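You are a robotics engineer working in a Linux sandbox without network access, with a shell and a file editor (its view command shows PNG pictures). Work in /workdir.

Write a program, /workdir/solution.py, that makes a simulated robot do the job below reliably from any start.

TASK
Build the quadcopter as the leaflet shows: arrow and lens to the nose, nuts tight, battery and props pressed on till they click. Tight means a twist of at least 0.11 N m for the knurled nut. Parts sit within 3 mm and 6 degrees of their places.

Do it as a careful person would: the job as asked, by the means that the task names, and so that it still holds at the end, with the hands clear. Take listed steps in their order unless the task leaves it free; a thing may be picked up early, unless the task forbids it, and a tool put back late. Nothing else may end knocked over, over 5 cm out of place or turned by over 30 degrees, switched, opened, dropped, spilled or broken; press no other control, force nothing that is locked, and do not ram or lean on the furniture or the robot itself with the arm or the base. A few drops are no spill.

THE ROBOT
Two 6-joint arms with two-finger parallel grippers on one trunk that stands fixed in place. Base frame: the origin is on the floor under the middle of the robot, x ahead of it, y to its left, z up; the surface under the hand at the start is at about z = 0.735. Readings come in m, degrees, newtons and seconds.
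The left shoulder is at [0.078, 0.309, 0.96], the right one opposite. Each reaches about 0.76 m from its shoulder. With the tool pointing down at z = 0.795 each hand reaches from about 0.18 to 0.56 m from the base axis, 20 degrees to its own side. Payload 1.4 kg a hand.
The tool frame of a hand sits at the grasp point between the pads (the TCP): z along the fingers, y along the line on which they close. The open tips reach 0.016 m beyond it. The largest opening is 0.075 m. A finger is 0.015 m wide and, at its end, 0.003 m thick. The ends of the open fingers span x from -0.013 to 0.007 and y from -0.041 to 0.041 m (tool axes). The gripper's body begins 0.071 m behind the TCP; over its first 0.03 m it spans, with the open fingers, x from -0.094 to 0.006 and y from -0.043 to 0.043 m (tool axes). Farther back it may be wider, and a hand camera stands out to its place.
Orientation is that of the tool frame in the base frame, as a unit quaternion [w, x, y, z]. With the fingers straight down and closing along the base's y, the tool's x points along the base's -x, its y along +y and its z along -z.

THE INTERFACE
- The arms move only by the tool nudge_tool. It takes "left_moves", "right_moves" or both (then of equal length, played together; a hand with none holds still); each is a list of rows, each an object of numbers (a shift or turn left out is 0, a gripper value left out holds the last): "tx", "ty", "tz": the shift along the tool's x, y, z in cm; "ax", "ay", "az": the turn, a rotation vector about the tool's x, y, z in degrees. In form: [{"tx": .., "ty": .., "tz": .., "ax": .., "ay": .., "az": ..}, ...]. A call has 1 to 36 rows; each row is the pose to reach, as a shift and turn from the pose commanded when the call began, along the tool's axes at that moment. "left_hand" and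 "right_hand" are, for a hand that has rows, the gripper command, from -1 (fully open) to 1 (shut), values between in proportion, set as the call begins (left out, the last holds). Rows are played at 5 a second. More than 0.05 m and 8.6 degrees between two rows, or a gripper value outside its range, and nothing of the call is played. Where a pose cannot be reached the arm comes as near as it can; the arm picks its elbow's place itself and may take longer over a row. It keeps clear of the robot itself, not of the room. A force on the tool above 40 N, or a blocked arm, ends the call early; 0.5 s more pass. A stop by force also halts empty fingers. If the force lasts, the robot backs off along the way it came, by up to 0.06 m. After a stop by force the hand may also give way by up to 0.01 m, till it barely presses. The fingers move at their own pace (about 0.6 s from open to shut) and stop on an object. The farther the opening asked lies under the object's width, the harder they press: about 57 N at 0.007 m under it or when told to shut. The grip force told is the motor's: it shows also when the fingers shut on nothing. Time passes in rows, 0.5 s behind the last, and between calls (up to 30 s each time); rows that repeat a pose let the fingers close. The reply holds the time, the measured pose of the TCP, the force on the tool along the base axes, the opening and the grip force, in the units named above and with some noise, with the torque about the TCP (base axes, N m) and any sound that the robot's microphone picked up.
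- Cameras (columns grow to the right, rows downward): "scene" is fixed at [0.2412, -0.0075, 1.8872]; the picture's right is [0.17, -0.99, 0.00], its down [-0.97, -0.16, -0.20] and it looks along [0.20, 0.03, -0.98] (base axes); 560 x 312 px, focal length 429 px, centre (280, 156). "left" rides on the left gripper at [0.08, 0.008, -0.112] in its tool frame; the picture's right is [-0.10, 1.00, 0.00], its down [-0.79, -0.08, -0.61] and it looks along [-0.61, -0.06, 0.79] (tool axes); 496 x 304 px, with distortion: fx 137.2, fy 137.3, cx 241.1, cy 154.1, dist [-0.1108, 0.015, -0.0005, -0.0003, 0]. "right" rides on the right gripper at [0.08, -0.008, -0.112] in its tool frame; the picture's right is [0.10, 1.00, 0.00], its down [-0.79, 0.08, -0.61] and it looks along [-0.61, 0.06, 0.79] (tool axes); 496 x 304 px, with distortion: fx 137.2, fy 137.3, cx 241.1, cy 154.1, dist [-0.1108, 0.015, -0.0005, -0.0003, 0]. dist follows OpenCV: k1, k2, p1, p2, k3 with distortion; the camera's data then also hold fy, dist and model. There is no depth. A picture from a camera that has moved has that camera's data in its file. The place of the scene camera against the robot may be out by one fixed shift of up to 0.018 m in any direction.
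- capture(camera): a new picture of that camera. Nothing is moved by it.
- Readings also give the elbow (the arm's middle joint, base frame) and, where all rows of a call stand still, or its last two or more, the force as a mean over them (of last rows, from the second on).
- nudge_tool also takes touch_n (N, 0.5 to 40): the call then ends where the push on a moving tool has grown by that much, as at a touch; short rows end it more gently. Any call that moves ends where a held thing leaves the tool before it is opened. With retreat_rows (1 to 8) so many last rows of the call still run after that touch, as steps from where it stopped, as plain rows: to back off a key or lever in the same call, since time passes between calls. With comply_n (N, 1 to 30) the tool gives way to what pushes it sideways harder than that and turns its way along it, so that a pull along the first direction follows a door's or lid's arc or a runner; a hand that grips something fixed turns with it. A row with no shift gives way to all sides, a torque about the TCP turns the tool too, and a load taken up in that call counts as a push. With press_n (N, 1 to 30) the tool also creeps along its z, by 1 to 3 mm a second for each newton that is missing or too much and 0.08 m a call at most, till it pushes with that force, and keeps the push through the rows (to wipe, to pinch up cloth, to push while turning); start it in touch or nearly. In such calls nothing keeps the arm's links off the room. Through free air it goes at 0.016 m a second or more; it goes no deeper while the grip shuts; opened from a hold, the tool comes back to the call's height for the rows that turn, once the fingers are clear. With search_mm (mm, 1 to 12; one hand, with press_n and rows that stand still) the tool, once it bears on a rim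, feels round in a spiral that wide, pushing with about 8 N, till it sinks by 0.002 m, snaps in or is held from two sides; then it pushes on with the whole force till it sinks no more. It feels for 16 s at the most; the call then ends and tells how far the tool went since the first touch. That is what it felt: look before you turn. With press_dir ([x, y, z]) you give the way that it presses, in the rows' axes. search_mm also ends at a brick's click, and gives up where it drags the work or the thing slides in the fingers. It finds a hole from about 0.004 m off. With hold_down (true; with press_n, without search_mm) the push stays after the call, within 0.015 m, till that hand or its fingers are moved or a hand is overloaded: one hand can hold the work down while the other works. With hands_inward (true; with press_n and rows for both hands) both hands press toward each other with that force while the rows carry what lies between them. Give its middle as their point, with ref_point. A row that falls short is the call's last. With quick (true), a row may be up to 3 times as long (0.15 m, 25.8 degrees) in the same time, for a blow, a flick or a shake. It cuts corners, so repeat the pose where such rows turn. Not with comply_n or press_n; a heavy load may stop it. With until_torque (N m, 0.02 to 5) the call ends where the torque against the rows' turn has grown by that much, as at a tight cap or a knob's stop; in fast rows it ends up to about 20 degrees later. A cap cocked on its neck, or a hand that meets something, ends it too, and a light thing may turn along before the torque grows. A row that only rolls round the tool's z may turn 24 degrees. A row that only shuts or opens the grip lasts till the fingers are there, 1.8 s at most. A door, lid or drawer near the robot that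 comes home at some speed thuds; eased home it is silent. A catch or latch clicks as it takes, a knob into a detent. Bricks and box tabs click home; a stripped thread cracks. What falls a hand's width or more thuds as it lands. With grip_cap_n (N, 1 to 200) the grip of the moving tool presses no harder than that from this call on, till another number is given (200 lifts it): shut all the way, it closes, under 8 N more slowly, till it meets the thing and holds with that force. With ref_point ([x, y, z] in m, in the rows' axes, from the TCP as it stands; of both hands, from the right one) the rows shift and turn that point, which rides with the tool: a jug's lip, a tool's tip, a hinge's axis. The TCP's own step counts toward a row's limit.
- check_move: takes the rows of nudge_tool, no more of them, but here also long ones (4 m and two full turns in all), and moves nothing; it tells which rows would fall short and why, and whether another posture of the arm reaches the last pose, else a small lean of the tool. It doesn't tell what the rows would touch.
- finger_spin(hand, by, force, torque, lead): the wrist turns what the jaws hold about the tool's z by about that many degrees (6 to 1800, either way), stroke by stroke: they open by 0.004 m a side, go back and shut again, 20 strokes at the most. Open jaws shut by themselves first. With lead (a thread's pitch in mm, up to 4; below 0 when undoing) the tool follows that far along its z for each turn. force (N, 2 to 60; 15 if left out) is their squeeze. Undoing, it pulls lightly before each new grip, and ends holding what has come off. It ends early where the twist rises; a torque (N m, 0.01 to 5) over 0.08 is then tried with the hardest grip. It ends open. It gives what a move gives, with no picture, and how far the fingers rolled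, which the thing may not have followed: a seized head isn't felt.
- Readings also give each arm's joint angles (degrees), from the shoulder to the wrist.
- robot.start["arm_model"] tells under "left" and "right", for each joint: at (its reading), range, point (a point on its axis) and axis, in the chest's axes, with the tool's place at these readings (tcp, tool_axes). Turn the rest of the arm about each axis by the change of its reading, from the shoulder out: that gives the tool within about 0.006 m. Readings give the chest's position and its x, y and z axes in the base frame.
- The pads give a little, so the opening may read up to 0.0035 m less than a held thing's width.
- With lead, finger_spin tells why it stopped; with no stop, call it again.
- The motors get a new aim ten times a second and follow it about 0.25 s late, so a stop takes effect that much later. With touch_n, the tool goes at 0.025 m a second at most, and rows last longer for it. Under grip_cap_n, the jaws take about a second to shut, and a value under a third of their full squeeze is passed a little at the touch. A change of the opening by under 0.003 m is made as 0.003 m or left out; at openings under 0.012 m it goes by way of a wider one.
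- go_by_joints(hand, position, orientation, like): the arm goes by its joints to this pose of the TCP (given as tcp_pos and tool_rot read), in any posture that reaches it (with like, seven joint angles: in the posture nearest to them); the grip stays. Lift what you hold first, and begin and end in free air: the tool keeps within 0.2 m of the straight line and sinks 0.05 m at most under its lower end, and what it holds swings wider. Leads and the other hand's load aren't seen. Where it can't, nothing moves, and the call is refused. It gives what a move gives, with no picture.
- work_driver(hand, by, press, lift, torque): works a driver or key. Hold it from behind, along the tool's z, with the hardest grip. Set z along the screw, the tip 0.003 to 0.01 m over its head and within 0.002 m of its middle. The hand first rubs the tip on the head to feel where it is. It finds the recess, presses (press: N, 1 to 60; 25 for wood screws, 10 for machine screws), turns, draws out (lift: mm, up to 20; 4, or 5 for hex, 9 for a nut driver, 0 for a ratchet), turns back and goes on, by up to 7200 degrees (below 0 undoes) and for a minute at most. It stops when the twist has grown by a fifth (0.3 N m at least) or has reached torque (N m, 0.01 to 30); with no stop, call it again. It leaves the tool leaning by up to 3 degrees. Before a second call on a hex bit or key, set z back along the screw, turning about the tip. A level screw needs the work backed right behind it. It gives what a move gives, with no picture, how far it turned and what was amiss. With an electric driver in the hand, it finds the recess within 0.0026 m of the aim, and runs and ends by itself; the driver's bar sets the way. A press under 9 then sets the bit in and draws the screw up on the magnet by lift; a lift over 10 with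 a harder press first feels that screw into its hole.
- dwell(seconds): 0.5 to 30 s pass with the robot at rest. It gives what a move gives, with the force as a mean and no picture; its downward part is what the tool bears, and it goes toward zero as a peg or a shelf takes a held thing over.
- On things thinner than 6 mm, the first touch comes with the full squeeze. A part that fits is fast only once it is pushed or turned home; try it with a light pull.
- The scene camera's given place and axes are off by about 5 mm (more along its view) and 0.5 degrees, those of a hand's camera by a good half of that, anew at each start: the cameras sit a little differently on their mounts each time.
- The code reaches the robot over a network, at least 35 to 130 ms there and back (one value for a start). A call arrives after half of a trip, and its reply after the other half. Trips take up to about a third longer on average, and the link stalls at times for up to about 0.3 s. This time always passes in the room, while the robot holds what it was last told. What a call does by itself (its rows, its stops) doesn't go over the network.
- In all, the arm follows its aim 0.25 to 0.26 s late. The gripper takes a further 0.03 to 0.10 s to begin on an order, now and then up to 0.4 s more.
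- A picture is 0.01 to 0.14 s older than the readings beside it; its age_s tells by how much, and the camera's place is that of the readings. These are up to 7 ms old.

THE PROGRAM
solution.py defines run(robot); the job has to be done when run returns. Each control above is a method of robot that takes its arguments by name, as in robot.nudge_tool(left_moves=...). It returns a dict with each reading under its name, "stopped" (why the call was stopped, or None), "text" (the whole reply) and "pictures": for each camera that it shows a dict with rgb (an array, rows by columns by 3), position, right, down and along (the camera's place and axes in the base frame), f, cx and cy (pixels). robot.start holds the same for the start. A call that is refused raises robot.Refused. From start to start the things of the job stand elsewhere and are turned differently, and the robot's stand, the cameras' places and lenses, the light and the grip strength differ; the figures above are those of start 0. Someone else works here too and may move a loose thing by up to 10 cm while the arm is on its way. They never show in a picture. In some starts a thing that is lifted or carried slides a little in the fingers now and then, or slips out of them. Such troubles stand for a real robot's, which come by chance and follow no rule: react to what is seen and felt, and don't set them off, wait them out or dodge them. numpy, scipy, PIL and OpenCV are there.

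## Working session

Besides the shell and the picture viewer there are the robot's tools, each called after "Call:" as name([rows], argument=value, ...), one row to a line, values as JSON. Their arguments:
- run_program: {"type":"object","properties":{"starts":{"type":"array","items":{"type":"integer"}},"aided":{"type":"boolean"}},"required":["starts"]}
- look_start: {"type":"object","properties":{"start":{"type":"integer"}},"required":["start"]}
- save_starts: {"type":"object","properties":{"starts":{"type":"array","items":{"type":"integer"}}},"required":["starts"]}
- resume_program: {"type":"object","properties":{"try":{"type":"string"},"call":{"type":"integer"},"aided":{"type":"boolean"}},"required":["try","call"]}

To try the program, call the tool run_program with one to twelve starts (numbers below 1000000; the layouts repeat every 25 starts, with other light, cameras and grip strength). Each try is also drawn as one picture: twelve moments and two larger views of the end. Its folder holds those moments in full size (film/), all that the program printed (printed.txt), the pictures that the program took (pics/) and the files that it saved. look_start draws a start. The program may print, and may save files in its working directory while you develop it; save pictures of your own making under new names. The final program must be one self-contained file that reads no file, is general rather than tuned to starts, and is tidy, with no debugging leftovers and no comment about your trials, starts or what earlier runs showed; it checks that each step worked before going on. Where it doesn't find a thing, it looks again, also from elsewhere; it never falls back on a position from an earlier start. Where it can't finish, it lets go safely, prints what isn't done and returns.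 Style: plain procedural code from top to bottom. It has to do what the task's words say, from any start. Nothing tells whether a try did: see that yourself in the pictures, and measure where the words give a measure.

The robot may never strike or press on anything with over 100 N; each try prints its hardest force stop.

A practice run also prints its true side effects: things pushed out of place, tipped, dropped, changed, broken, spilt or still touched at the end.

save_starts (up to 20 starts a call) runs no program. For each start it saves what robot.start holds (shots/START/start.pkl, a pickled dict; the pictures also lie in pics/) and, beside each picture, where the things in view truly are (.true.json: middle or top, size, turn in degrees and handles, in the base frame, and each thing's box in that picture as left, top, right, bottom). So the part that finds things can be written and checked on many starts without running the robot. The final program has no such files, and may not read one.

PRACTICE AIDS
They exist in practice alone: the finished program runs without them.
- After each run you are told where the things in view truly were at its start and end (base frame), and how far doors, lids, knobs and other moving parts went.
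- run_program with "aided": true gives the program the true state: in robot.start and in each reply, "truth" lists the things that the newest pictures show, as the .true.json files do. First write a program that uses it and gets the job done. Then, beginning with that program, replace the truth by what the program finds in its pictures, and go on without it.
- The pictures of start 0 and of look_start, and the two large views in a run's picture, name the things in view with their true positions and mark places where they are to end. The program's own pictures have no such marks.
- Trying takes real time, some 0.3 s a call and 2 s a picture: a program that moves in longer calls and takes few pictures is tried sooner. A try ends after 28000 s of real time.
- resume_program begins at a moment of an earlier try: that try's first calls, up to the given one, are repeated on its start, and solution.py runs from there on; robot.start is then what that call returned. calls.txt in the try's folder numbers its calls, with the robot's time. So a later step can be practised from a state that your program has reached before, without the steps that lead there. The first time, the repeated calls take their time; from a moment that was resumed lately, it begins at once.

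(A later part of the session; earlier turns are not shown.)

```bash
cd /workdir && cat src/k_spot.py src/l_plan.py
```

```text
LYING = {kind: [shifted(T, -carry(T, ANCHOR[kind][None])[0] * [1, 1, 0])
                for T in (rested(kind, pose(R=R)) for R in LOOKS[kind][3])] for kind in LOOKS}


def standing_about(name):
    """The shapes and poses of the other things that are known and not held."""
    return [(SHAPES[thing['kind']], thing['T']) for other, thing in THINGS.items()
            if other != name and thing['known'] and not thing['hand']]


def likely_spots(name, views, count):
    """Places on the table where the views show the part's telling colour."""
    colour = LOOKS[THINGS[name]['kind']][0]
    centre, cell, size = np.array([-0.01, 0, 0.008]), 0.003, (146, 426)
    if colour not in TINTS:
        return [STAND * [1, 1, 0]]
    total, weights = 0, 0.3
    for view in views:
        image, weight = ground_picture(view, centre, cell, size, standing_about(name))
        total, weights = total + tint_score(image, colour).clip(0) * weight, weights + weight
    scores = cv2.GaussianBlur(total / weights, (0, 0), 2) - 0.05
    return [ground_grid(centre, cell, size)[spot] * [1, 1, 0] for spot in peaks(scores, count, 8)]


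def best_views(views, point, count):
    """The views that show the ground round a point best."""
    worth = [ground_picture(view, point, 0.003, (16, 16), [])[1].mean() for view in views]
    return [views[i] for i in np.argsort(worth)[::-1][:count] if worth[i] > 0.25 * max(worth) > 0]


def refined(name, T, views, H):
    """The pose near T at which the part rests on the heights H and suits the views, and how well its edges do."""
    kind = THINGS[name]['kind']
    for spread in (spreads((2.5, 2.5, 1), (3, 3, 4)), spreads((1, 1, .5), (1.5, 1.5, 2))):
        if kind != 'clamp' or np.linalg.norm((T[:3, 3] - STAND)[:2]) > 0.012:
            T = rested(kind, T, H)
        L = lever(carry(T, SHAPES[kind]['middle'][None])[0], T[:3, 3])
        P, merit = L @ np.diag(spread ** 2) @ L.T, 0
        for view in views:
            scene = {**{key: value for key, value in view['scene'].items() if key not in THINGS},
                     **dict(enumerate(standing_about(name))), name: (SHAPES[kind], T)}
            S = np.diag(np.r_[spreads(.6, .5), .2] ** 2)
            S[:6, :6] += P
            fit = fit_outlines(view, scene, [name], S, ARMS[view['hand']]['errors'][SWELL])
            if fit and fit[2][0] > 6:
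                T = nudged(T, P @ np.linalg.solve(S, fit[0])[:6])
                P = P - P @ np.linalg.solve(np.eye(7) + fit[1] @ S, fit[1])[:6, :6] @ P
                merit += fit[2][0] * (fit[3][0] - 0.4) - fit[4] / 2
    return T, merit


def likeness(name, T, views):
    """How well the views show the part at T: the score, and its share of a perfect one."""
    shape = SHAPES[THINGS[name]['kind']]
    middle, cell = carry(T, shape['middle'][None])[0], 0.0012
    size = fft.next_fast_len(int(2.6 * shape['radius'] / cell) + 16)
    outcomes = [match(shape, [T], [view], middle, cell, size + size % 2, standing_about(name)) for view in views]
    score = sum(best_shifts(scores, cell, 0.0018)[0][0] for scores, _ in outcomes)
    return score, score / (3 + sum(perfect[0] for _, perfect in outcomes))


def may_balance(kind, T, H):
    """Whether a part lies so near to an edge of the board that it may or may not have tipped over it."""
    ground = height_at(H, carry(T, SKIN[kind]))
    return bool(ground.min() < 0 and ground.max() == 0 and gap_between(rested(kind, T, H), T)[1] > 8)


def poses_at(name, spot, views, reach, H):
    """Tries every way that the part can lie within reach of a spot; gives its likeness and pose, the best first."""
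    kind = THINGS[name]['kind']
    shape, symmetry = SHAPES[kind], LOOKS[kind][2]
    views = best_views(views, spot, 3)
    if not views:
        return []
    extent = np.linalg.norm(shape['points'] - ANCHOR[kind], axis=1).max()
    cell, step = np.clip(extent / 16, 0.0012, 0.0028), np.clip(0.7 / extent, 6, 15)
    size = 2 * fft.next_fast_len(int((1.15 * extent + reach) / cell) + 4)
    ground = shifted(np.eye(4), spot + UP * min(height_at(H, spot), 0))
    if kind == 'clamp':
        ground[2, 3] = 0.005
    found = []
    for lying in LYING[kind]:
        poses = ground @ pose(R=turn(2, np.arange(0, symmetry, step))) @ lying
        scores, perfect = match(shape, poses, views, carry(poses[0], ANCHOR[kind][None])[0], cell, size,
                                standing_about(name))
        scores, shifts = best_shifts(scores, cell, reach)
        tops = (scores >= np.roll(scores, 1)) & (scores >= np.roll(scores, -1))
        tops = [i for i in np.argsort(-scores) if tops[i]][:4 if kind in ('autopilot', 'camera') else 2]
        found += [(scores[i], shifted(poses[i], shifts[i])) for i in tops]
    least = max(0.75 * max(score for score, _ in found), 0)
    found = [refined(name, T, views, ground) for score, T in found if score > least
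             for ground in [H] + [None] * may_balance(kind, T, H)]
    found = [(likeness(name, T, views), T, merit) for T, merit in found]
    found.sort(key=lambda f: -(0.12 * f[0][0] + f[2]) * (1 + 0.1 * f[1][2, 2]))
    return [(share, T) for (_, share), T, _ in found]


def note_lying(name, T):
    """Takes a loose part to be at T; one that stands on level ground is known to touch it all round."""
    put(name, T, spreads(1, 2))
    rest = rested(THINGS[name]['kind'], T, heights([name]))
    if lean(rest) < 0.2 and lean(T) < 5 and min(abs(rest[2, 3]), abs(rest[2, 3] - TABLE_TOP)) < 0.0003:
        learn(thing_slopes(name)[2:5], twist_between(T, rest)[2:5], spreads(.15, .25)[2:5])


def find_parts(views):
    """Looks in the views for every part whose place is not known; tells whether all are known now."""
    for kind in LOOKS:
        missing = [name for name, thing in THINGS.items() if thing['kind'] == kind and not thing['known']]
        tried = []
        while missing:
            name, H = missing.pop(0), heights()
            outcomes = [(likeness(name, T, best_views(views, T[:3, 3], 3))[1], T) for _, T in tried]
            for spot in likely_spots(name, views, 6):
                if all(np.linalg.norm(spot - other) > 0.012 for other, _ in tried) and all(o[0] < 0.4 for o in outcomes):
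                    for share, T in poses_at(name, spot, views, LOOKS[kind][1] * MM, H)[:1]:
                        tried.append((spot, T))
                        outcomes.append((share, T))
            share, T = max(outcomes, key=lambda o: o[0], default=(0, None))
            if share > 0.2:
                note_lying(name, T)
    return all(thing['known'] for thing in THINGS.values())


def look_round(point, distance=0.09):
    """Pictures of a place from two sides, by the hand that is nearer to it."""
    hand = 'left' if carry(inverse(WORLD['stand']), point[None])[0, 1] > 0 else 'right'
    views, maps = [], terrain()
    for swing in (30, -30):
        q = viewing_angles(hand, point * [1, 1, 0], distance, maps, swing, 15)
        if q is not None and travel(hand, q, maps):
            views.append(look(hand))
    return views


def find_again(name):
    """Forgets where a part is and looks for it: near its last place first, then everywhere and from close by."""
    thing = THINGS[name]
    last = carry(place_of(name), ANCHOR[thing['kind']][None])[0]
    thing.update(known=False, hand=None, placed=False)
    if thing.get('seen'):
        find_parts(look_round(last))
    for shift in (0.02, -0.04):
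        if not thing['known']:
            views = survey(shift)
            find_parts(views)
            for spot in likely_spots(name, views, 3):
                if not thing['known']:
                    find_parts(look_round(spot))
    return thing['known']


# ---------------------------------------------------------------- planning how to take a part and where to put it

def spun(p, degrees):
    return pose(R=turn(2, degrees)) @ pose(np.array(p) * MM)


def placed(p, degrees=0):
    return pose(np.array(p) * MM, turn(2, degrees))


# Ways to hold each kind: the middle between the pads (they close along its y), the width there, how far from that
# middle the fingertips may go sideways, down and up (mm), and a cost.
PROP_HOLDS = ([(placed((0, 0, 8.5), a), 14.4, (6.6, -7, 10), abs(a) / 200) for a in range(-45, 46, 15)]
              + [(placed((0, 0, 11), a), 14.4, (6.6, low, 8), cost) for a in range(60, 121, 15)
                 for low, cost in ((-3.4, .4), (-2, 1.5))]
              + [(placed((0, 0, 4), a), 14.4, (6.6, -3, 2.5), 1.5) for a in (-30, 0, 30)]
              + [(pose((0, 0, 10 * MM), turn(0, 90)), 20, (30, -6.6, 6.6), 1)])
HOLDS = {
    'arm': [(placed((x, 0, 2.5)), 16, (30, -2, 2.5), abs(x - 25) / 100) for x in (-18, -3, 12, 25, 40, 55)]
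    + [(placed((ARM_LENGTH, 0, 16), a), 28, (13, -8.5, 14), 2.5) for a in range(0, 180, 15)],
    'clamp': [(spun((x, 0, 1.5), a), width, (30, low, 2), cost + (low > -2) * .2) for low in (-1, -3.5)
              for x, width, cost, turns in [(36, 13.4, .3, range(45, 360, 90))] + [(x, 46, 0, (0, 90)) for x in (-8, 0, 8)]
              for a in turns],
    'driver': [(spun((x, 0, 3.6), a), 44, (30, -3, 4), abs(x) / 100) for x in range(-12, 13, 6) for a in (0, 90)],
    'camera': [(placed((0, 0, 15.5)), 20, (12, -7, 7), 0), (placed((-5.5, 0, 15.5), 90), 31, (9, -7, 7), .5)],
    'autopilot': [(spun((x, 0, 3.6), a), 41, (30, -3, 4), abs(x) / 100) for x in range(-12, 13, 6) for a in (0, 90)],
    'deck': [(placed((x, 0, 27.5)), 44, (30, -9, 9), abs(x) / 100) for x in (-6, 0, 6)]
    + [(placed((x, y, 27.5), 90), 19, (7, -9, 9), 2.5) for x in (-29, 29) for y in (-37, -34, 34, 37)],
    'nut': [(placed((0, 0, z), a), 16.5, (7.6, low, 11 - z), cost) for a in range(0, 180, 15)
            for z, low, cost in ((7.5, -6, 0), (9, -3, 1))]
    + [(pose((0, 0, 6 * MM), turn(0, 90)), 12, (7, -7, 7), 1)],
    'battery': [(placed((x, 0, 20)), 32, (30, -8, 7), (x / 25) ** 2) for x in (-27, -18, -9, 0, 9, 18, 27)],
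    'green prop': PROP_HOLDS, 'orange prop': PROP_HOLDS}
# Where each kind belongs, by what steps it may be turned there, and how high above that it is still free (mm).
SEATS = {
    'arm': ([spun((STUD * 2 ** .5, 0, 3), a) for a in (45, -45, 135, -135)], 360, STUD_TOP - 3),
    'clamp': ([placed((0, 0, 8))], 90, STUD_TOP - 8),
    'driver': ([placed((0, 0, 11))], 90, POST_TOP - 11),
    'camera': ([placed((-59, 0, 3))], 360, 6.3),
    'autopilot': ([placed((0, 0, 19))], 360, POST_TOP - 19),
    'deck': ([placed((0, 0, 11))], 360, STUD_TOP - 11),
    'nut': ([spun((STUD, STUD, 40), a) for a in (0, -90, 90, 180)], 15, STUD_TOP - 40),
    'battery': ([placed((0, 0, 40))], 180, 9),
    'green prop': ([spun((MOTOR * 2 ** .5, 0, 27.2), a) for a in (45, -135)], 15, SHAFT_TOP - 27.2),
    'orange prop': ([spun((MOTOR * 2 ** .5, 0, 27.2), a) for a in (-45, 135)], 15, SHAFT_TOP - 27.2)}
CARRIERS = {**dict.fromkeys(KIT, 'frame'), 'battery': 'deck', 'green prop': 'arm', 'orange prop': 'arm'}
CLIPPED = ('battery', 'green prop', 'orange prop')
TIP_CORNERS = np.array([[-4.5, 0, 16], [5.8, 0, 16]]) * MM
GRASPS = {}


def site_distances():
    """For each cell of the table: how many mm it lies from where the frame and the motor arms come to be."""
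    free = np.ones(MAP_SIZE, np.uint8)
    for kind, T in [('frame', np.eye(4))] + [('arm', seat) for seat in SEATS['arm'][0]]:
        free[top_heights(SHAPES[kind], T)[0]] = 0
    return cv2.distanceTransform(free, cv2.DIST_L2, 5)


FROM_SITE = site_distances()


def grasps_for(kind):
    """Tool poses in the part's frame at which the fingers meet it only with their pads; their widths and costs."""
    if kind not in GRASPS:
        found = []
        R = np.concatenate([turn(1, np.arange(-180, 180, 5)) @ turn(2, roll) @ DOWN for roll in (0, 180)])
        for middle, width, limits, cost in HOLDS[kind]:
            (sideways, low, high), ahead, p = np.array(limits) * MM, R[:, :, 2], -R @ PAD
            tips, way = carry(pose(p, R), TIP_CORNERS), np.sign(ahead[:, :1].round(2))
            p[:, 0] -= way[:, 0] * ((tips[..., 0] * way).max(1) - sideways).clip(0)
            p[:, 2] += np.where(ahead[:, 2] < 0.2, (low - tips[..., 2].min(1)).clip(0), (high - tips[..., 2].max(1)).clip(None, 0))
            G = middle @ pose(p, R)
            x, y, z = np.moveaxis(carry(inverse(G), SKIN[kind]) / MM, -1, 0)
            back, front, thick = (np.interp(z, FINGER_LEVELS, v) for v in FINGER_SIZES)
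            beside = abs(y) - width / 2
            met = (x > back - 1) & (x < front + 1) & (z < 17) & ((beside > 0.9) & (beside < 6 + thick) | (z < -58))
            found += [(T, width * MM, cost) for T in G[~met.any(1)]]
        GRASPS[kind] = [np.array(column) for column in zip(*found)]
    return GRASPS[kind]


def carrier_of(kind, seat):
    """The fitted part that bears a seat."""
    return min((name for name, thing in THINGS.items() if thing['placed'] and thing['kind'] == CARRIERS[kind]),
               key=lambda name: np.linalg.norm((THINGS[name]['seat'] - seat)[:2, 3]), default='frame')


def seat_now(kind, seat):
    """Where a seat of the leaflet is at present, since the frame has play in its jig."""
    carrier = THINGS[carrier_of(kind, seat)]
    return carrier['T'] @ inverse(carrier['seat']) @ seat


def free_seats(kind):
    """The poses in which one more part of a kind may end, and their costs: far ones first, props along their arms."""
    seats, step, _ = SEATS[kind]
    taken = [thing['seat'][:3, 3] for thing in THINGS.values() if thing['kind'] == kind and thing['placed']]
    options = [(seat, a) for seat in seats if not any(np.allclose(seat[:3, 3], p) for p in taken)
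               for a in range(0, 360, step)]
    return ([seat @ placed((0, 0, 0), a) for seat, a in options],
            [0.3 * abs(np.sin(np.radians(a))) * ('prop' in kind) + 0.4 * (seat[0, 3] < -0.02) * (len(seats) > 1)
             for seat, a in options])


def free_spots(name, maps):
    """Level places on the board to set a part down; the poses in which it is let go, and which place each leads to."""
    kind, rng = THINGS[name]['kind'], np.random.default_rng(0)
    edge = cv2.dilate(((heights([name]) < 0) | (FROM_SITE < 24)).astype(np.uint8), np.ones((9, 9)))
    ground = np.mgrid[-0.19:0.15:0.02, -0.4:0.41:0.02, 0:1].reshape(3, -1).T
    ground = ground[height_at(maps[16], ground) == 0]
    upright = lean(place_of(name)) < 40
    rests, releases, leads_to = [], [], []
    for lying in LYING[kind][:1 if upright else 3]:
        poses = pose(ground[rng.integers(len(ground), size=4000)], turn(2, rng.uniform(0, 360, 4000))) @ lying
        points = carry(poses, SKIN[kind][::7])
        poses = poses[((height_at(maps[8], points) <= 0) & (height_at(edge, points) == 0)).all(1)]
        from_robot = abs(carry(inverse(WORLD['stand']), poses[:, :3, 3]) - [0.3, 0, 0])
        poses = poses[np.argsort(from_robot[:, 0] + 0.7 * from_robot[:, 1] + rng.uniform(0, 0.25, len(poses)))]
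        poses = poses[:400 if upright else 130]
        for tip in (0,) if upright else (0, -14, 14, -26, 26):
            tipped = poses @ pose(R=turn(0, tip))
            lowest = carry(tipped[:1], SKIN[kind])[..., 2].min(initial=1)
            releases += [(T, abs(tip) / 40) for T in shifted(tipped, -lowest * UP)]
            leads_to += range(len(rests), len(rests) + len(poses))
        rests += list(poses)
    return releases, leads_to, rests


def reach_costs(hand, tools, rise, care=0.3, push=0.0):
    """For tool poses: what it costs to work there and that much higher; endless where the arm cannot.

    A stretched elbow is unsteady and a slanted hand is weak, which counts as the work needs care or a push.
    """
    costs, slant = np.full(tools.shape[:-2], np.inf), 180 - lean(tools)
    camera_height = tools[..., 2, :] @ np.r_[0.082, 0, -0.114, 1]
    some = (slant < 62) & (camera_height > 0.022) & wrist_over_table(tools)
    q = readings_for(hand, tools[some])
    room, stretch = spare(q), np.clip((85 - q[:, 2]) / 50, 0, 1)
    room[room > 3] = np.minimum(room[room > 3], spare(readings_for(hand, shifted(tools[some][room > 3], rise * UP))))
    cost = (slant[some] / 60) ** 2 * (0.6 + push) + 3 / np.maximum(room, 3) + care * stretch ** 2
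    costs[some] = np.where(room > 3, cost, np.inf)
    return costs


def room_costs(maps, tools, widths, putting):
    """What it costs that the open hand comes close to other things, or would be held up some mm short by them."""
    costs = np.full(len(tools), np.inf)
    tight = 3 if putting else 1.2
    for mm, gap, short, cost in ((1, 4, 3.5, 4), (1, 5, tight, 1.2), (2, 6, tight, .5), (2, 8, .6, .2), (4, 10, .6, 0)):
        costs[headroom(maps, tools, widths + (min(gap, 5) if putting else gap) * MM, mm) > -short * MM] = cost
    return costs


def skewed(tools, degrees):
    """Tool poses turned about the upright line through their pads."""
    pads = carry(tools, PAD[None])[..., 0, :]
    return pose(pads, turn(2, degrees)) @ pose(-pads) @ tools


def skew_width(width, degrees):
    """The opening that a part needs when it lies askew between the fingers."""
    a = np.radians(abs(degrees))
    return np.minimum(width / np.cos(a) + 0.03 * np.tan(a), OPEN - 0.005)


def plan(name, aside=False, skew=0):
    """The first move of the cheapest way to get a part to a seat, setting it down between if need be or if told to.

    With a skew the jaws meet the part turned by so many degrees, and bring it round as they shut.
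    """
    kind, holder = THINGS[name]['kind'], THINGS[name]['hand']
    maps, (ideals, seat_costs) = terrain([name]), free_seats(kind)
    seats = np.array([seat_now(kind, seat) for seat in ideals])
    G, widths, own_costs = grasps_for(kind)
    if holder:
        G, widths = np.r_[G, [inverse(THINGS[name]['T'])]], np.r_[widths, THINGS[name]['width']]
        own_costs = np.r_[own_costs, 0]
    places, extras, leads_to = np.r_[[place_of(name)], seats], np.r_[np.inf, seat_costs], list(range(len(seats) + 1))
    rise, push = (SEATS[kind][2] + 8) * MM, 3.0 * (kind in CLIPPED)
    costs = np.array([np.r_[reach_costs(hand, places[:1, None] @ G, 0.02),
                            reach_costs(hand, seats[:, None] @ G, rise, 1.5, push)] for hand in SIDE])
    for p, T in enumerate(places):
        some = np.nonzero(np.isfinite(costs[:, p]).any(0))[0]
        costs[:, p, some] += room_costs(maps, T @ G[some], widths[some], p > 0) + own_costs[some] * (1 if p else 0.3)
    if skew:
        picks = skewed(places[0] @ G, skew)
        room = room_costs(terrain(), picks, skew_width(widths, skew), False)
        costs[:, 0] = [reach_costs(hand, picks, 0.02) + room + own_costs for hand in SIDE]
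    if holder:
        costs[:, 0] = np.inf
        costs[list(SIDE).index(holder), 0, -1] = 0
    ends, checked, best = costs, len(places), None
    for steps in (1, 2, 3):
        if steps == 2:
            releases, rest_numbers, rests = free_spots(name, maps)
            if not rests:
                break
            leads_to += [len(places) + len(releases) + i for i in rest_numbers + list(range(len(rests)))]
            places = np.r_[places, [T for T, _ in releases], rests]
            extras = np.r_[extras, [cost for _, cost in releases], np.full(len(rests), np.inf)]
        useful = np.nonzero(np.isfinite(ends).any((0, 1)) | (steps == 3) & (np.arange(len(G)) % 2 == 0))[0]
        if not len(useful):
            continue
        more = [[reach_costs(hand, some[:, None] @ G[useful], 0.02) + 0.3 * own_costs[useful] for hand in SIDE]
                for some in np.array_split(places[checked:], 30)]
        costs, seen = np.concatenate([ends[..., useful]] + more, 1, dtype=np.float32), set()
        for _ in range(150):
            moves, worth = cheapest_moves(costs, extras, np.array(leads_to), checked, steps, aside)
            visits = {(p, g) for _, g, *pair in moves for p in pair if p >= checked} - seen
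            if not visits:
                break
            for p, _ in visits:
                some = np.nonzero(np.isfinite(costs[:, p]).any(0))[0]
                costs[:, p, some] += room_costs(maps, places[p] @ G[useful[some]], widths[useful[some]], False)
                seen |= {(p, g) for g in some}
        if moves and not visits and (best is None or worth < best['cost']):
            h, g, _, p = moves[0]
            best = {'cost': worth, 'hand': list(SIDE)[h], 'grasp': G[useful[g]], 'width': widths[useful[g]],
                    'to': places[p], 'seat': ideals[p - 1] if p < checked else None, 'steps': len(moves),
                    'skew': skew}
        if best and best['cost'] < steps + 1.9:
            break
    return best


def cheapest_moves(costs, extras, leads_to, seat_count, steps, aside):
    """At most so many moves (hand, grasp, from, to) that lead from place 0 to a seat, and their whole cost."""
    still = np.where((np.arange(len(extras)) < seat_count), 0, np.inf)
    tables = []
    for step in range(steps):
        putting = costs + (extras + still[leads_to]).astype(np.float32)[:, None]
        putting[:, :seat_count * (aside and step == steps - 1)] = np.inf
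        whole = 1 + costs + putting.min(1, keepdims=True)
        tables.append((whole, putting))
        still = np.r_[still[:seat_count], whole.min((0, 2))[seat_count:]]
    moves, p, worth = [], 0, whole[:, 0].min()
    for whole, putting in tables[::-1]:
        if np.isfinite(worth) and not 0 < p < seat_count:
            h, g = np.unravel_index(whole[:, p].argmin(), whole[:, p].shape)
            moves.append((h, g, p, putting[h, :, g].argmin()))
            p = leads_to[moves[-1][3]]
    return moves, worth
```

```bash
cd /workdir && cat src/m_skill.py src/n_fix.py
```

```text
# ---------------------------------------------------------------- taking and setting down

def above(hand, T, height):
    return risen(hand, readings_for(hand, T), height)


def descend(hand, T, start, end):
    """Goes over to the upright line through the tool pose T and down it, between two heights above T."""
    heights_passed = np.linspace(start, end, 2 + int(abs(start - end) / 0.006))
    first = 3 if tool_pose(hand)[2, 3] - T[2, 3] < start - 0.002 else 1
    return follow(hand, [above(hand, T, h) for h in np.r_[[start] * first, heights_passed[1:]]])


def turn_wrist(hand, step):
    """Turns some joints by small angles, each with a run-up from its higher side, and leaves the others at rest."""
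    q, raising = ARMS[hand]['q'], np.where(joint_slopes(hand, ARMS[hand]['q'])[2] < 0, -1, 1)
    run_up = np.where(step != 0, step + 1.5 * raising, 0)
    return follow(hand, [q + run_up] * 2 + list(np.linspace(q + run_up, q + step, 4)[1:]))


def turn_shoulder(hand, rise, firmness=0.0):
    """Raises or lowers the hand by the shoulder alone, with that many degrees to spare against friction."""
    q = ARMS[hand]['q']
    step = np.eye(6)[1] * (rise / joint_slopes(hand, q)[2, 1] - np.sign(rise) * firmness)
    return follow(hand, list(np.linspace(q, q + step, 3 + int(abs(step[1]) / 0.3))[1:]))


def joint_steps(hand, now, goal):
    """The turns of shoulder and wrist that bring a pose riding with the tool to the goal's place and heading.

    Also gives how many mm each of these turns makes up for.
    """
    J, rows, joints, step = slopes_at(hand, now[:3, 3]), [0, 1, 2, 5], [1, 3, 4, 5], np.zeros(6)
    step[joints] = np.linalg.solve(J[np.ix_(rows, joints)], twist_between(now, goal)[rows])
    return step, abs(step) * np.r_[0, 0, 0, np.linalg.norm(J[:2, 3:5], axis=0) / MM, 0.7]


def widest_gap(maps, T, width):
    """By how much more than a part's width the jaws can open at a tool pose."""
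    shut = min(headroom(maps, T, width + 5 * MM, 1), 0)
    return next((mm for mm in (16, 12, 9, 7) if width + mm * MM <= OPEN
                 and headroom(maps, T, width + mm * MM, 2) > shut - 0.001), 5) * MM


def is_there(name, view):
    """Whether a close view shows the part as it is believed to lie; if it clearly lies otherwise, that is noted.

    Glare can hide much of a part, so less is asked of the view each time that the part had to be found again.
    """
    thing = THINGS[name]
    kind, T = thing['kind'], thing['T']
    count, share, _ = view['fits'].get(name, (0, 0, 0))
    if share > 0.55 and T[2, 3] > 0.022 and lean(T) < 20:
        return True
    found = poses_at(name, carry(T, ANCHOR[kind][None])[0] * [1, 1, 0], [view], 0.012, heights([name]))
    mine = likeness(name, T, [view])[1]
    print('there?', count, share, mine, [(s, lean(F), gap_between(F, T)) for s, F in found[:1]])
    if found and found[0][0] > max(mine + 0.06, 0.35):
        note_lying(name, found[0][1])
        thing['known'] = take_in(view['hand'], view, [name], 0.6)[1] > 0.6
        return False
    thing['known'] = min(share, (share + mine) / 1.45) > 0.5 - 0.1 * thing.get('doubted', 0)
    thing['doubted'] = 0 if thing['known'] else thing.get('doubted', 0) + 1
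    return thing['known']


def is_held(name):
    """Whether the jaws are still as wide as the part; if not, it is lost."""
    thing = THINGS[name]
    if thing['hand'] and ARMS[thing['hand']]['opening'] < min(thing['width'] - 0.0045, 0.01):
        print(name, 'is not between the fingers')
        hand_over(name, None)
        thing['known'] = False
    return bool(thing['hand'])


def take(name, move):
    """Takes a part with the planned grasp; tells whether it is held that way."""
    hand, grasp, skew, width = move['hand'], move['grasp'], move['skew'], skew_width(move['width'], move['skew'])
    thing, maps = THINGS[name], terrain([name])
    aim = skewed(thing['T'] @ grasp, skew)
    gap = widest_gap(maps, aim, width)
    if not travel(hand, above(hand, aim, 0.06), **{hand + '_hand': grip_value(width + gap)}):
        return False
    view = look(hand)
    if not is_there(name, view):
        return False
    descend(hand, skewed(thing['T'] @ grasp, skew), 0.055, 0.02)
    if look(hand)['fits'][name][1] < 0.55 * view['fits'][name][1]:
        thing['known'] = False
        return False
    aim = skewed(thing['T'] @ grasp, skew)
    low = headroom(maps, aim, width, 1) < 0.0016
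    descend(hand, aim, 0.016, -0.002 * low)
    for _ in range(3):
        miss = twist_between(tool_pose(hand), aim)
        print('down', miss * TW, felt_force(hand), 'gap', gap / MM, ARMS[hand]['q'])
        if np.hypot(*miss[:2]) < 0.003 and -0.0017 < miss[2] < 0.002:
            break
        descend(hand, shifted(aim, miss[:3] * 0.5), 0.008, -0.002 * low)
    set_jaws(hand, 0, grip_cap_n=10)
    play(hand, [ARMS[hand]['command']] * 2, grip_cap_n=200, **{hand + '_hand': 1})
    thing['T'] = aim @ inverse(grasp)
    loosen(thing['slot'], spreads(0, (0, 0, skew / 4)))
    hand_over(name, hand)
    thing.update({'width': move['width'], 'just taken': True})
    middle = carry(thing['T'] @ grasp, PAD[None])[0]
    loosen_about(name, PAD, spreads((.3, 3, .3), (1.5, .7, 1.5)))
    A = np.zeros((1, UNKNOWNS))
    A[0, thing['slot']:thing['slot'] + 6] = lever(thing['T'][:3, 3], middle)[1]
    learn(A, -middle[1:2], [0.0002])
    follow(hand, rising(hand, ARMS[hand]['q'], 0.035))
    if not is_held(name):
        return False
    before = thing['T']
    fit = look(hand)['fits'][name]
    print('lifted', fit, twist_between(before, thing['T']) * TW, ARMS[hand]['opening'] / MM, gap_between(inverse(thing['T']), grasp))
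    return fit[1] > 0.5 and np.less(gap_between(inverse(thing['T']), grasp), 5).all()


def let_go(name, rise=0.05):
    """Opens the jaws, goes straight up and takes a picture of the part."""
    thing = THINGS[name]
    hand = thing['hand']
    set_jaws(hand, thing['width'] + widest_gap(terrain(), tool_pose(hand), thing['width']))
    hand_over(name, None)
    loosen(thing['slot'], spreads(1, 1.5))
    follow(hand, rising(hand, ARMS[hand]['q'], rise, 8))
    return hand


def set_down(name, T):
    """Sets a held part down at a free place and notes how it has come to lie."""
    thing = THINGS[name]
    hand, aim = thing['hand'], T @ inverse(thing['T'])
    if travel(hand, above(hand, aim, 0.025)) and is_held(name):
        descend(hand, aim, 0.022, -0.002)
        let_go(name, 0.06)
        note_lying(name, rested(thing['kind'], thing['T'], heights([name])))
        loosen(thing['slot'], spreads((1.5, 1.5, 0), (0, 0, 3)))
        is_there(name, look(hand))


# ---------------------------------------------------------------- fitting a held part

# Where to try, in turn: along the camera's view, which is the least sure way, and across it.
TRIES = np.array([(0, 0), (-1.1, 0), (1.1, 0), (0, 0), (-.6, 1), (-.6, -1), (-2.3, 0), (2.3, 0), (.8, 1), (.8, -1)]) * MM
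# Half the length and width of what first bears on the studs or the cradle (mm).
FEET = {**dict.fromkeys(KIT, (0, 0)), 'clamp': (STUD, STUD), 'deck': (STUD, STUD), 'driver': (POST, POST),
        'autopilot': (POST, POST), 'camera': (10, 10), 'battery': (14, 16)}


def bearing_down(slopes):
    """By how much the joints' commands must lead for each newton with which a point with these slopes bears down."""
    return -np.degrees(slopes[2]) / STIFFNESS


def goal_of(name, mm=0.0):
    """The pose in which a part is to end, or so far above it."""
    return shifted(seat_now(THINGS[name]['kind'], THINGS[name]['seat']), mm * MM * UP)


def height_over(name, goal):
    return place_of(name)[2, 3] - goal[2, 3]


def aim_at(name, top):
    """From just above, sets the wrist so that the shoulder alone will lower a held part through the pose top."""
    hand, lag = THINGS[name]['hand'], np.zeros(6)
    for i in range(8):
        step, worth = joint_steps(hand, place_of(name), top)
        if height_over(name, top) < 0.0025:
            turn_shoulder(hand, 0.005 - height_over(name, top), 0.15 * i)
        elif worth.max() < 0.4 + 0.05 * i:
            break
        else:
            wanted, moving = ARMS[hand]['q'] + step, worth > 0.3
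            turn_wrist(hand, (step + lag) * moving)
            lag += 0.4 * (wanted - ARMS[hand]['q']) * moving
    print('  tuned', i, worth[3:], twist_between(top, place_of(name)) * TW)


def slide_down(name, patience):
    """Lowers a part that has entered toward its seat, shaking it so many times at a place where it sticks."""
    hand, stuck = THINGS[name]['hand'], 0
    while stuck <= patience and is_held(name):
        goal = goal_of(name)
        height = height_over(name, goal)
        if height < (0.0018 if stuck else 0.001):
            return
        shake = spun((1, 0, 0), 90 * stuck)[:3, 3] * (stuck > 0)
        aim = goal @ pose(shake, turn(2, 1.5 * (-1) ** stuck * (stuck > 0))) @ inverse(THINGS[name]['T'])
        descend(hand, aim, height - 0.002, max(height - 0.012, -0.003) - 0.001 * stuck)
        print('   down', twist_between(goal, place_of(name)) * TW, felt_force(hand))
        stuck = 0 if height_over(name, goal) < height - 0.002 else stuck + 1


def note_blocked(name, top):
    """A held part that cannot be lowered lies with its lowest corner on what it should enter."""
    T, (x, y) = place_of(name), FEET[THINGS[name]['kind']]
    corner = min(carry(T, np.array([(*p, 0) for p in oblong(-x, x, -y, y)]) * MM), key=lambda p: p[2])
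    if abs(top[2, 3] - corner[2]) < 0.004:
        learn((lever(T[:3, 3], corner) @ thing_slopes(name))[2:3], [top[2, 3] - corner[2]], [0.0007])


def hover_over(name, depth):
    """Brings a held part to just above where it enters its seat, with a look on the way; tells whether it is still held."""
    thing = THINGS[name]
    hand = thing['hand']
    if 'prop' in thing['kind']:
        motor_arm = carrier_of(thing['kind'], thing['seat'])
        loosen(THINGS[motor_arm]['slot'], spreads((.2, .2, 0), (0, 0, 1)))
    if travel(hand, above(hand, goal_of(name, depth) @ inverse(thing['T']), 0.025)) and is_held(name):
        fits = look(hand)['fits']
        print('over', fits[name], fits['board'], twist_between(goal_of(name, depth), place_of(name)) * TW, ARMS[hand]['q'])
        descend(hand, goal_of(name, depth) @ inverse(thing['T']), 0.022, 0.006)
        return is_held(name)
    return False


def has_entered(name, top):
    """Whether a held part has sunk below the pose top, and not beside what it should enter."""
    miss = place_of(name)[:3, 3] - top[:3, 3]
    return miss[2] < -0.003 and np.hypot(*miss[:2]) < 0.0065


def rubbing_ways(name):
    """The level steps of a held part for a degree of the first joint, and for one of the wrist that lifts it."""
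    J = slopes_at(THINGS[name]['hand'], place_of(name)[:3, 3])
    return J[:3, 0] * [1, 1, 0], J[:3, 3] * [1, 1, 0] * np.sign(J[2, 3])


def rub(name, top, middle):
    """Rubs a part that bears on a shaft from side to side of a middle, while the wrist swings it on, till it sinks."""
    hand = THINGS[name]['hand']
    arm, J, (across, onward) = ARMS[hand], slopes_at(hand, top[:3, 3]), rubbing_ways(name)
    lead, degree = SLACK + 2 * bearing_down(J), np.linalg.norm(across)
    command, drag = arm['q'] + lead, 0.4
    centre = arm['q'][0] - (place_of(name)[:3, 3] - middle) @ across / degree ** 2
    for i in range(22):
        side, ahead = (-1) ** i, (place_of(name) - top)[:3, 3] @ unit(onward)
        if height_over(name, top) < -0.003 or ahead > 0.004 or not is_held(name):
            break
        command[0] = centre + side * (0.0042 / degree + drag)
        command[1] = arm['q'][1] + lead[1] + friction_band(hand, arm['q'])[1]
        command[3] += 0.22 * np.sign(J[2, 3])
        play(hand, [(arm['command'] + command) / 2] + [command.copy()] * 2)
        reached = side * (place_of(name)[:3, 3] - middle) @ across / degree
        drag = np.clip(drag + 0.6 * (0.0042 - reached) / degree, 0.15, 1.3)
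        print('    rub', reached / MM * side, (place_of(name) - top)[:3, 3] @ unit(onward) / MM, height_over(name, top) / MM, drag, felt_force(hand))
    play(hand, [arm['q'] + SLACK] * 2)


def insert(name):
    """Brings a held part over its seat and into it, trying round about if need be; tells whether it has entered."""
    hand, kind = THINGS[name]['hand'], THINGS[name]['kind']
    if not hover_over(name, SEATS[kind][2]):
        return False
    for i, offset in enumerate(TRIES):
        view, top = look(hand), goal_of(name, SEATS[kind][2])
        print(' seen', view['fits'][name], view['fits']['board'], offset)
        aim = shifted(top, turn(2, heading(top[:3, 3] - view['T'][:3, 3]))[:, :2] @ offset)
        aim_at(name, shifted(aim, -0.003 * unit(rubbing_ways(name)[1])) if 'prop' in kind and i else aim)
        for firmness in (0.3, 0.8):
            if is_held(name) and height_over(name, top) > -0.003:
                turn_shoulder(hand, -height_over(name, top) - 0.005, firmness)
                print('  dipped', twist_between(top, place_of(name)) * TW, felt_force(hand))
        if is_held(name) and height_over(name, top) > -0.003:
            note_blocked(name, top)
            if 'prop' in kind:
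                rub(name, goal_of(name, SEATS[kind][2]), aim[:3, 3])
        if not is_held(name) or has_entered(name, top):
            return is_held(name)
        turn_shoulder(hand, 0.005 - height_over(name, top), 0.1)
    return False


def press(name, forces):
    """Pushes a held part straight down and eases off again, harder each time, till it clicks.

    The shoulder cannot keep up the harder pushes, so their peak is brief.
    """
    hand, clicks = THINGS[name]['hand'], WORLD['clicks']
    arm = ARMS[hand]
    for force in forces:
        between = (readings_for(hand, goal_of(name) @ inverse(THINGS[name]['T'])) + arm['q']) / 2 + SLACK
        lead = bearing_down(slopes_at(hand, carry(tool_pose(hand), PAD[None])[0]))
        steady = min(force, 9.5 / lead[1])
        pushes = np.r_[np.linspace(0, steady, 5)[1:], force, force, np.linspace(steady, 0, 4)]
        play(hand, between + np.outer(pushes, lead), quick=True)
        miss = twist_between(goal_of(name), place_of(name))
        print('  pressed', force, steady, miss * TW, felt_force(hand), arm['opening'] / MM)
        if WORLD['clicks'] > clicks or np.hypot(*miss[:2]) > 0.008 or not is_held(name):
            break
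    play(hand, [arm['q'] + SLACK] * 2)


# ---------------------------------------------------------------- screwing a nut down

NUT_WIDTH, NUT_GAP, NUT_TRAVEL = 0.0165, 0.024, 2000
WRIST_DELAY = np.array([0, 0, 0, .44, .44, .44])


def arc_poses(name, arc, angles):
    """Tool poses on an arc round a nut's stud."""
    return pose(goal_of(name)[:3, 3], turn(2, angles)) @ arc['grasp']


def arc_angle(arc):
    return heading((tool_pose(arc['hand']) @ inverse(arc['grasp']))[:3, 0])


def arc_miss(name, arc):
    """How far the tool is off its arc: toward the stud, sideways and upward."""
    return (inverse(pose(goal_of(name)[:3, 3], turn(2, arc_angle(arc)))) @ tool_pose(arc['hand']) - arc['grasp'])[:3, 3]


def best_arc(name):
    """A hand, its grasp on a nut, and the angles between which it best swings round the stud clockwise."""
    maps, angles, options = terrain([name]), np.arange(180, -181, -5.0), []
    for tilt in range(0, 61, 5):
        R = turn(1, -tilt) @ DOWN
        grasp = pose(-R @ PAD, R)
        grasp = shifted(grasp, (0.0035 - carry(grasp, TIP_CORNERS)[:, 2].min()) * UP)
        tools = arc_poses(name, {'grasp': grasp}, angles)
        free = headroom(maps, tools, NUT_WIDTH, 1) > -0.001
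        for hand in SIDE:
            q = readings_for(hand, tools)
            for elbow, cost in ((58, 0), (48, 3), (38, 8)):
                good = np.r_[False, free & (spare(q) > 5) & (q[:, 2] > elbow), False]
                for first, end in np.nonzero(np.diff(good))[0].reshape(-1, 2):
                    if end - first > 5:
                        options.append((450 / (end - first - 1) + 0.5 * tilt + cost,
                                        {'hand': hand, 'grasp': grasp, 'start': angles[first], 'end': angles[end - 1]}))
    return min(options, key=lambda option: option[0], default=(0, None))[1]


def swing(name, arc, to, opening, sweep=0.016, **options):
    """Sets the jaws and swings along the arc to an angle, bearing down a little if they grip; gives the degrees turned.

    The wrist answers later than the shoulder, so it is told earlier, and moves the fingertips by at most the sweep a row.
    """
    hand, before, grips = arc['hand'], arc_angle(arc), opening < NUT_WIDTH
    angles = np.linspace(before, to, 2 + int(abs(to - before) / 4))
    q = np.array([readings_for(hand, T) for T in shifted(arc_poses(name, arc, angles), (not grips) * MM * UP)])
    sweeps = [np.linalg.norm(joint_slopes(hand, a)[:3, 3:] @ (b - a)[3:]) for a, b in zip(q, q[1:])]
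    along = np.r_[0, np.cumsum(np.maximum(sweeps, abs(np.diff(angles)) * MM))]
    rows = np.arange(3 + int(along[-1] / sweep))
    speeds = np.r_[0, np.minimum(rows + 1, rows[::-1] + 1).clip(0, 3), 0]
    path = np.array([np.interp(np.cumsum(speeds) / speeds.sum(), along / along[-1], joint) for joint in q.T]).T
    commands = np.array(commands_along(hand, path)[0])
    commands[1:-1] += WRIST_DELAY * np.gradient(path, axis=0)[1:-1]
    for i, newtons in enumerate(grips * 0.6 * speeds):
        point = carry(tool_at(hand, path[i]), PAD[None])[0]
        commands[i] += newtons * bearing_down(joint_slopes(hand, path[i], point))
    commands[0] = ARMS[hand]['command']
    play(hand, commands, quick=True, **{hand + '_hand': grip_value(opening)}, **options)
    return before - arc_angle(arc)


def reach_round(name, arc):
    """Puts open jaws round a nut on its stud, at the start of an arc; tells whether they are there."""
    hand, shift = arc['hand'], np.zeros(3)
    for _ in range(4):
        if not travel(hand, above(hand, arc_poses(name, arc, arc['start']), 0.03), **{hand + '_hand': grip_value(NUT_GAP)}):
            continue
        fits = look(hand)['fits']
        aim = arc_poses(name, arc, arc['start'])
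        descend(hand, shifted(aim, shift), 0.029, 0.001)
        miss = aim[:3, 3] - tool_pose(hand)[:3, 3]
        print('round', hand, arc['start'] - arc['end'], 180 - lean(aim), -miss / MM, fits['board'], ARMS[hand]['q'])
        if abs(miss[2]) < 0.004 and np.hypot(*miss[:2]) < 0.005:
            return True
        shift = shift + 0.6 * miss.clip(-0.004, 0.004) * [1, 1, 0]
        follow(hand, rising(hand, ARMS[hand]['q'], 0.03 + miss[2], 8))
    return False


def resists(name, arc):
    """Whether a gripped nut holds the wrist back when it is turned on a little."""
    hand = arc['hand']
    turned = swing(name, arc, arc_angle(arc) - 8, 0, 0.004)
    lag = abs(ARMS[hand]['command'] - ARMS[hand]['q'])[5] - ARMS[hand]['friction'][5]
    print('  resists?', turned, lag, ARMS[hand]['command'] - ARMS[hand]['q'], WORLD['reading'][hand + '_ft_torque'], felt_force(hand))
    play(hand, [(ARMS[hand]['command'] + ARMS[hand]['q'] + SLACK) / 2] + [ARMS[hand]['q'] + SLACK] * 2)
    return lag > 1.3


def turn_nut(name, arc):
    """Spins a nut down with a light grip and the last turn with a hard one; stops when it is tight or not met."""
    thing, hand, resisted = THINGS[name], arc['hand'], 0
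    for _ in range(90):
        if thing['turned'] < NUT_TRAVEL - 300:
            turned = swing(name, arc, arc['end'], NUT_WIDTH - 0.003)
        else:
            turned = swing(name, arc, arc['end'], 0, 0.011, until_torque=0.15)
        stopped = 'torque' in WORLD['stopped']
        report(name, arc, turned)
        if WORLD['reading'][hand + '_grip_force'] < 4 or ARMS[hand]['opening'] < 0.011:
            return False
        thing['turned'] += turned
        if arc_angle(arc) < arc['end'] + 10 and not stopped:
            resisted = 0
        elif resists(name, arc):
            resisted = resisted + 1 if turned < 30 else 1
        if resisted > 1 or thing['turned'] > NUT_TRAVEL + 1500:
            return resisted > 1
        if resisted:
            set_jaws(hand, NUT_GAP)
        near_start = arc_angle(arc) > arc['start'] - 25
        swing(name, arc, (arc['start'] + arc['end']) / 2 if near_start else arc['start'], NUT_GAP)
        miss = arc_miss(name, arc)
        print('  back', miss / MM)
        if not -0.003 < miss[2] < 0.005 or np.hypot(*miss[:2]) > 0.006:
            return False
    return False


def screw_down(name):
    """Screws down a nut that has been set on its stud; tells whether it is tight. One that is not there counts as lost."""
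    thing, arc, tight = THINGS[name], best_arc(name), False
    thing['turned'] = 0
    for _ in range(6 if arc else 0):
        hand, before = arc['hand'], thing['turned']
        if reach_round(name, arc):
            tight = turn_nut(name, arc)
            set_jaws(hand, NUT_GAP)
            follow(hand, rising(hand, ARMS[hand]['q'], 0.035, 8))
        jostle(0.7, 1.5)
        put(name, goal_of(name, np.clip(4.5 - thing['turned'] / 450, 0, 4.5)), spreads((1, 1, 1.5), .3))
        view = look(hand)
        is_seated(name, view)
        thing['known'] = thing['turned'] > before or view['fits'][name][1] > 0.4 or thing['turned'] > 360
        if tight or not thing['known'] or thing['turned'] > NUT_TRAVEL + 1500:
            break
    return tight
```

```bash
cd /workdir && cat src/o_job.py exp/full.py mk.sh; ls exp; cat exp/harness.py 2>/dev/null | head -120
```

```text
# ---------------------------------------------------------------- the job

def is_seated(name, view):
    """Whether the view shows the part in its seat."""
    count, share, _ = view['fits'].get(name, (0, 0, 0))
    miss = twist_between(goal_of(name), THINGS[name]['T'])
    print('seated?', count, share, miss * TW)
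    miss[5] *= SEATS[THINGS[name]['kind']][1] > 15
    return share > 0.45 and np.linalg.norm(miss[:3]) < 0.0026 and np.linalg.norm(miss[3:]) < np.radians(5)


def note_fitted(name, fast=True):
    """Takes a part to be in its seat from now on."""
    thing = THINGS[name]
    carrier = carrier_of(thing['kind'], thing['seat'])
    A = thing_slopes(name) - lever(THINGS[carrier]['T'][:3, 3], thing['T'][:3, 3]) @ thing_slopes(carrier)
    learn(A[:5], twist_between(thing['T'], goal_of(name))[:5], spreads((.4, .4, .3), .5)[:5])
    thing.update(placed=True, fast=fast)


def fasten(name):
    """Brings a held part into its seat and makes it fast there; if that works, it is noted as fitted."""
    thing, clicks = THINGS[name], WORLD['clicks']
    kind = thing['kind']
    if not insert(name):
        return
    slide_down(name, 0 if kind in CLIPPED or kind == 'nut' else 4)
    if is_held(name) and kind in CLIPPED and WORLD['clicks'] == clicks:
        press(name, (16, 24, 31, 38, 44))
    elif is_held(name) and kind != 'nut' and height_over(name, goal_of(name)) > 0.002:
        press(name, (6,))
    if not is_held(name):
        return
    hand = let_go(name)
    jostle(0.4, 0.5)
    if kind == 'nut':
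        tight = screw_down(name)
        if thing['known']:
            note_fitted(name, tight)
    elif is_seated(name, look(hand)) and kind not in CLIPPED or kind in CLIPPED and WORLD['clicks'] > clicks:
        note_fitted(name)


def fit(name, aside=False):
    """Takes a part and fits it to a seat, or only sets it aside; tells whether that has been done."""
    thing, anew, looked_again = THINGS[name], False, False
    for attempt in range(12):
        if not thing['known'] and not find_again(name):
            break
        move = plan(name, aside or anew and bool(thing['hand']))
        for skew in (25, -25, 38, -38):
            if move is None and not thing['hand']:
                move = plan(name, True, skew)
        if move is None:
            print('NOPLAN', name, thing['hand'])
            if thing['hand']:
                put_down_anywhere(name)
            elif looked_again:
                break
            else:
                thing['known'], looked_again = False, True
            continue
        print('PLAN', name, move['hand'], move['seat'] is not None and move['seat'][:2, 3] / MM, move['steps'] + move['skew'] * 100, move['cost'], move['width'] / MM,
              180 - lean(place_of(name) @ move['grasp']), 180 - lean(move['to'] @ move['grasp']))
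        anew, thing['seat'] = False, move['seat']
        if not thing['hand'] and not take(name, move):
            continue
        if move['seat'] is None:
            set_down(name, move['to'])
            if aside and not thing['hand'] and name not in in_the_way():
                return True
        else:
            fasten(name)
            if thing['placed']:
                return True
            anew = True
    if thing['hand']:
        put_down_anywhere(name)
    return False


def put_down_anywhere(name):
    """Sets a held part down on the nearest free ground, turned as it is."""
    hand, T, maps = THINGS[name]['hand'], place_of(name), terrain()
    T = shifted(T, -carry(T, SKIN[THINGS[name]['kind']])[:, 2].min() * UP)
    steps = np.mgrid[-0.3:0.3:0.02, -0.4:0.4:0.02, 0:1].reshape(3, -1).T
    for step in steps[np.argsort(np.linalg.norm(steps, axis=1))]:
        there = shifted(T, step)
        tool, under = there @ inverse(THINGS[name]['T']), height_at(maps[8], carry(there, SKIN[THINGS[name]['kind']]))
        if not under.any() and spare(readings_for(hand, tool)) > 3 and headroom(maps, tool, THINGS[name]['width']) > -0.01:
            return set_down(name, there)


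def in_the_way():
    """The loose parts that lie where the motor arms come to be."""
    return [name for name, thing in THINGS.items() if thing['known'] and not thing['placed']
            and height_at(FROM_SITE, carry(thing['T'], SKIN[thing['kind']])).min() < 14]


STEPS = ['arm'] * 4 + ['clamp', 'driver', 'camera', 'autopilot', 'deck'] + ['nut'] * 4 + ['battery'] + [
    'green prop', 'orange prop'] * 2


def build():
    """Goes through the leaflet's steps in their order, as long as each one works."""
    for kind in STEPS[sum(thing['placed'] for thing in THINGS.values()) - 1:]:
        name = min((name for name, thing in THINGS.items() if thing['kind'] == kind and not thing['placed']),
                   key=lambda name: name not in in_the_way())
        mark(name)
        for other in in_the_way() if kind == 'arm' else []:
            if other != name:
                fit(other, aside=True)
        if not fit(name):
            return


def run(robot):
    if not resumed(robot):
        begin_belief(robot.start)
        begin_arms(robot)
        if not find_board():
            print('Not done: the project board was not found, so nothing was built.')
            return
        find_parts(survey())
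        print('missing', [name for name, thing in THINGS.items() if not thing['known']])
        for name, thing in THINGS.items():
            if not thing['known']:
                find_again(name)
    build()
    mark('end')
    for hand in SIDE:
        travel(hand, PARKED)
    undone = [name for name, thing in THINGS.items() if name != 'frame' and not thing.get('fast')]
    print('Not done: ' + ', '.join(undone) + '.' if undone else 'The quadcopter is built.')
def report(name,arc,turned):
    r=WORLD['reading'];hand=arc['hand']
    print('stroke',THINGS[name]['turned'],turned,arc_miss(name,arc)/MM,felt_force(hand),ARMS[hand]['opening']/MM,r[hand+'_grip_force'],(ARMS[hand]['command']-ARMS[hand]['q'])[5])
#!/bin/sh
cd /workdir; cat src/*.py $1 exp/harness.py > solution.py; python3 -m py_compile solution.py
a1.py
b1.py
c1.py
full.py
harness.py
i1.py
j1.py
j2.py
n1.py
n2.py
s1.py


# ======== development harness
import pickle, time, traceback, types, builtins, glob, os
_LOG = []
_T0 = time.time()
_BASE = [0]
TW = np.array([1e3] * 3 + [57.3] * 3)
def _short(x):
    if isinstance(x, (np.ndarray, tuple, list)): return '(' + ' '.join(_short(v) for v in x) + ')'
    return ('%.0f' if abs(x) > 20 else '%.1f' if abs(x) > 1 else '%.2f') % x if isinstance(x, (float, np.floating)) else str(x)
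def print(*a, **k):
    open('out.txt', 'a').write('[%d] ' % (len(_LOG) + _BASE[0]) + ' '.join(map(_short, a)) + '\n')
def _pack(r):
    r = dict(r)
    if r.get('pictures'):
        r['pictures'] = {c: {**p, 'rgb': cv2.imencode('.png', p['rgb'])[1]} for c, p in r['pictures'].items()}
    return r
def _proxy(robot):
    def wrap(name):
        def call(**kw):
            t0 = time.time()
            try: r = getattr(robot, name)(**kw)
            except robot.Refused as e:
                _LOG.append((name, kw, str(e))); raise
            _LOG.append((name, kw, {**_pack(r), 'real': time.time() - t0}))
            for line in r.get('text', '').splitlines():
                if name != 'capture' and not line.startswith(('left_', 'right_', 'time_s', 'chest', 'stops so', 'left joints', 'right joints', 'truth')): print('TEXT', line[:170])
            return r
        return call
    return types.SimpleNamespace(start=robot.start, Refused=robot.Refused, **{n: wrap(n) for n in
        ('nudge_tool', 'capture', 'go_by_joints', 'check_move', 'finger_spin', 'dwell')})
def _key(r): return np.r_[r['time_s'] / 1000, r['left_tcp_pos'], r['right_tcp_pos']]
def mark(tag):
    if _LOG and _LOG[-1][0] == 'capture': note_reading(WORLD['robot'].dwell(seconds=.5))
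    n = len(_LOG) + _BASE[0]
    things = {k: {a: b for a, b in t.items() if a != 'tops'} for k, t in THINGS.items()}
    pickle.dump((_key(WORLD['reading']), n, {k: v for k, v in WORLD.items() if k not in ('robot', 'bare', 'views', 'reading')}, ARMS, things), open('ck%d.pkl' % n, 'wb'))
    print('MARK', tag, 't=%.0f real=%.0f' % (WORLD['reading']['time_s'], time.time() - _T0))
def resumed(robot):
    if robot.start['time_s'] < 1: return False
    cks = [(np.abs(pickle.load(open(f, 'rb'))[0] - _key(robot.start)).max(), f) for f in glob.glob('/workdir/runs/*/ck*.pkl')]
    d, f = min(cks); _, n, W, A, T = pickle.load(open(f, 'rb'))
    WORLD.update({'clicks': 0, **W}, robot=robot, views=[]); ARMS.update(A); THINGS.update(T); _BASE[0] = n
    note_reading(robot.start); print('RESUMED', f, d * 1e3); open('from.txt', 'w').write(f)
    return True
_run = run
def run(robot):
    np.set_printoptions(precision=2, suppress=True, linewidth=200)
    try: _run(_proxy(robot))
    except Exception: print(traceback.format_exc()); builtins.print(traceback.format_exc()[-600:])
    finally:
        pickle.dump((_pack(robot.start), _LOG), open('log.pkl', 'wb'))
        print('real %.0f s cpu %.0f s' % (time.time() - _T0, time.process_time()))
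```

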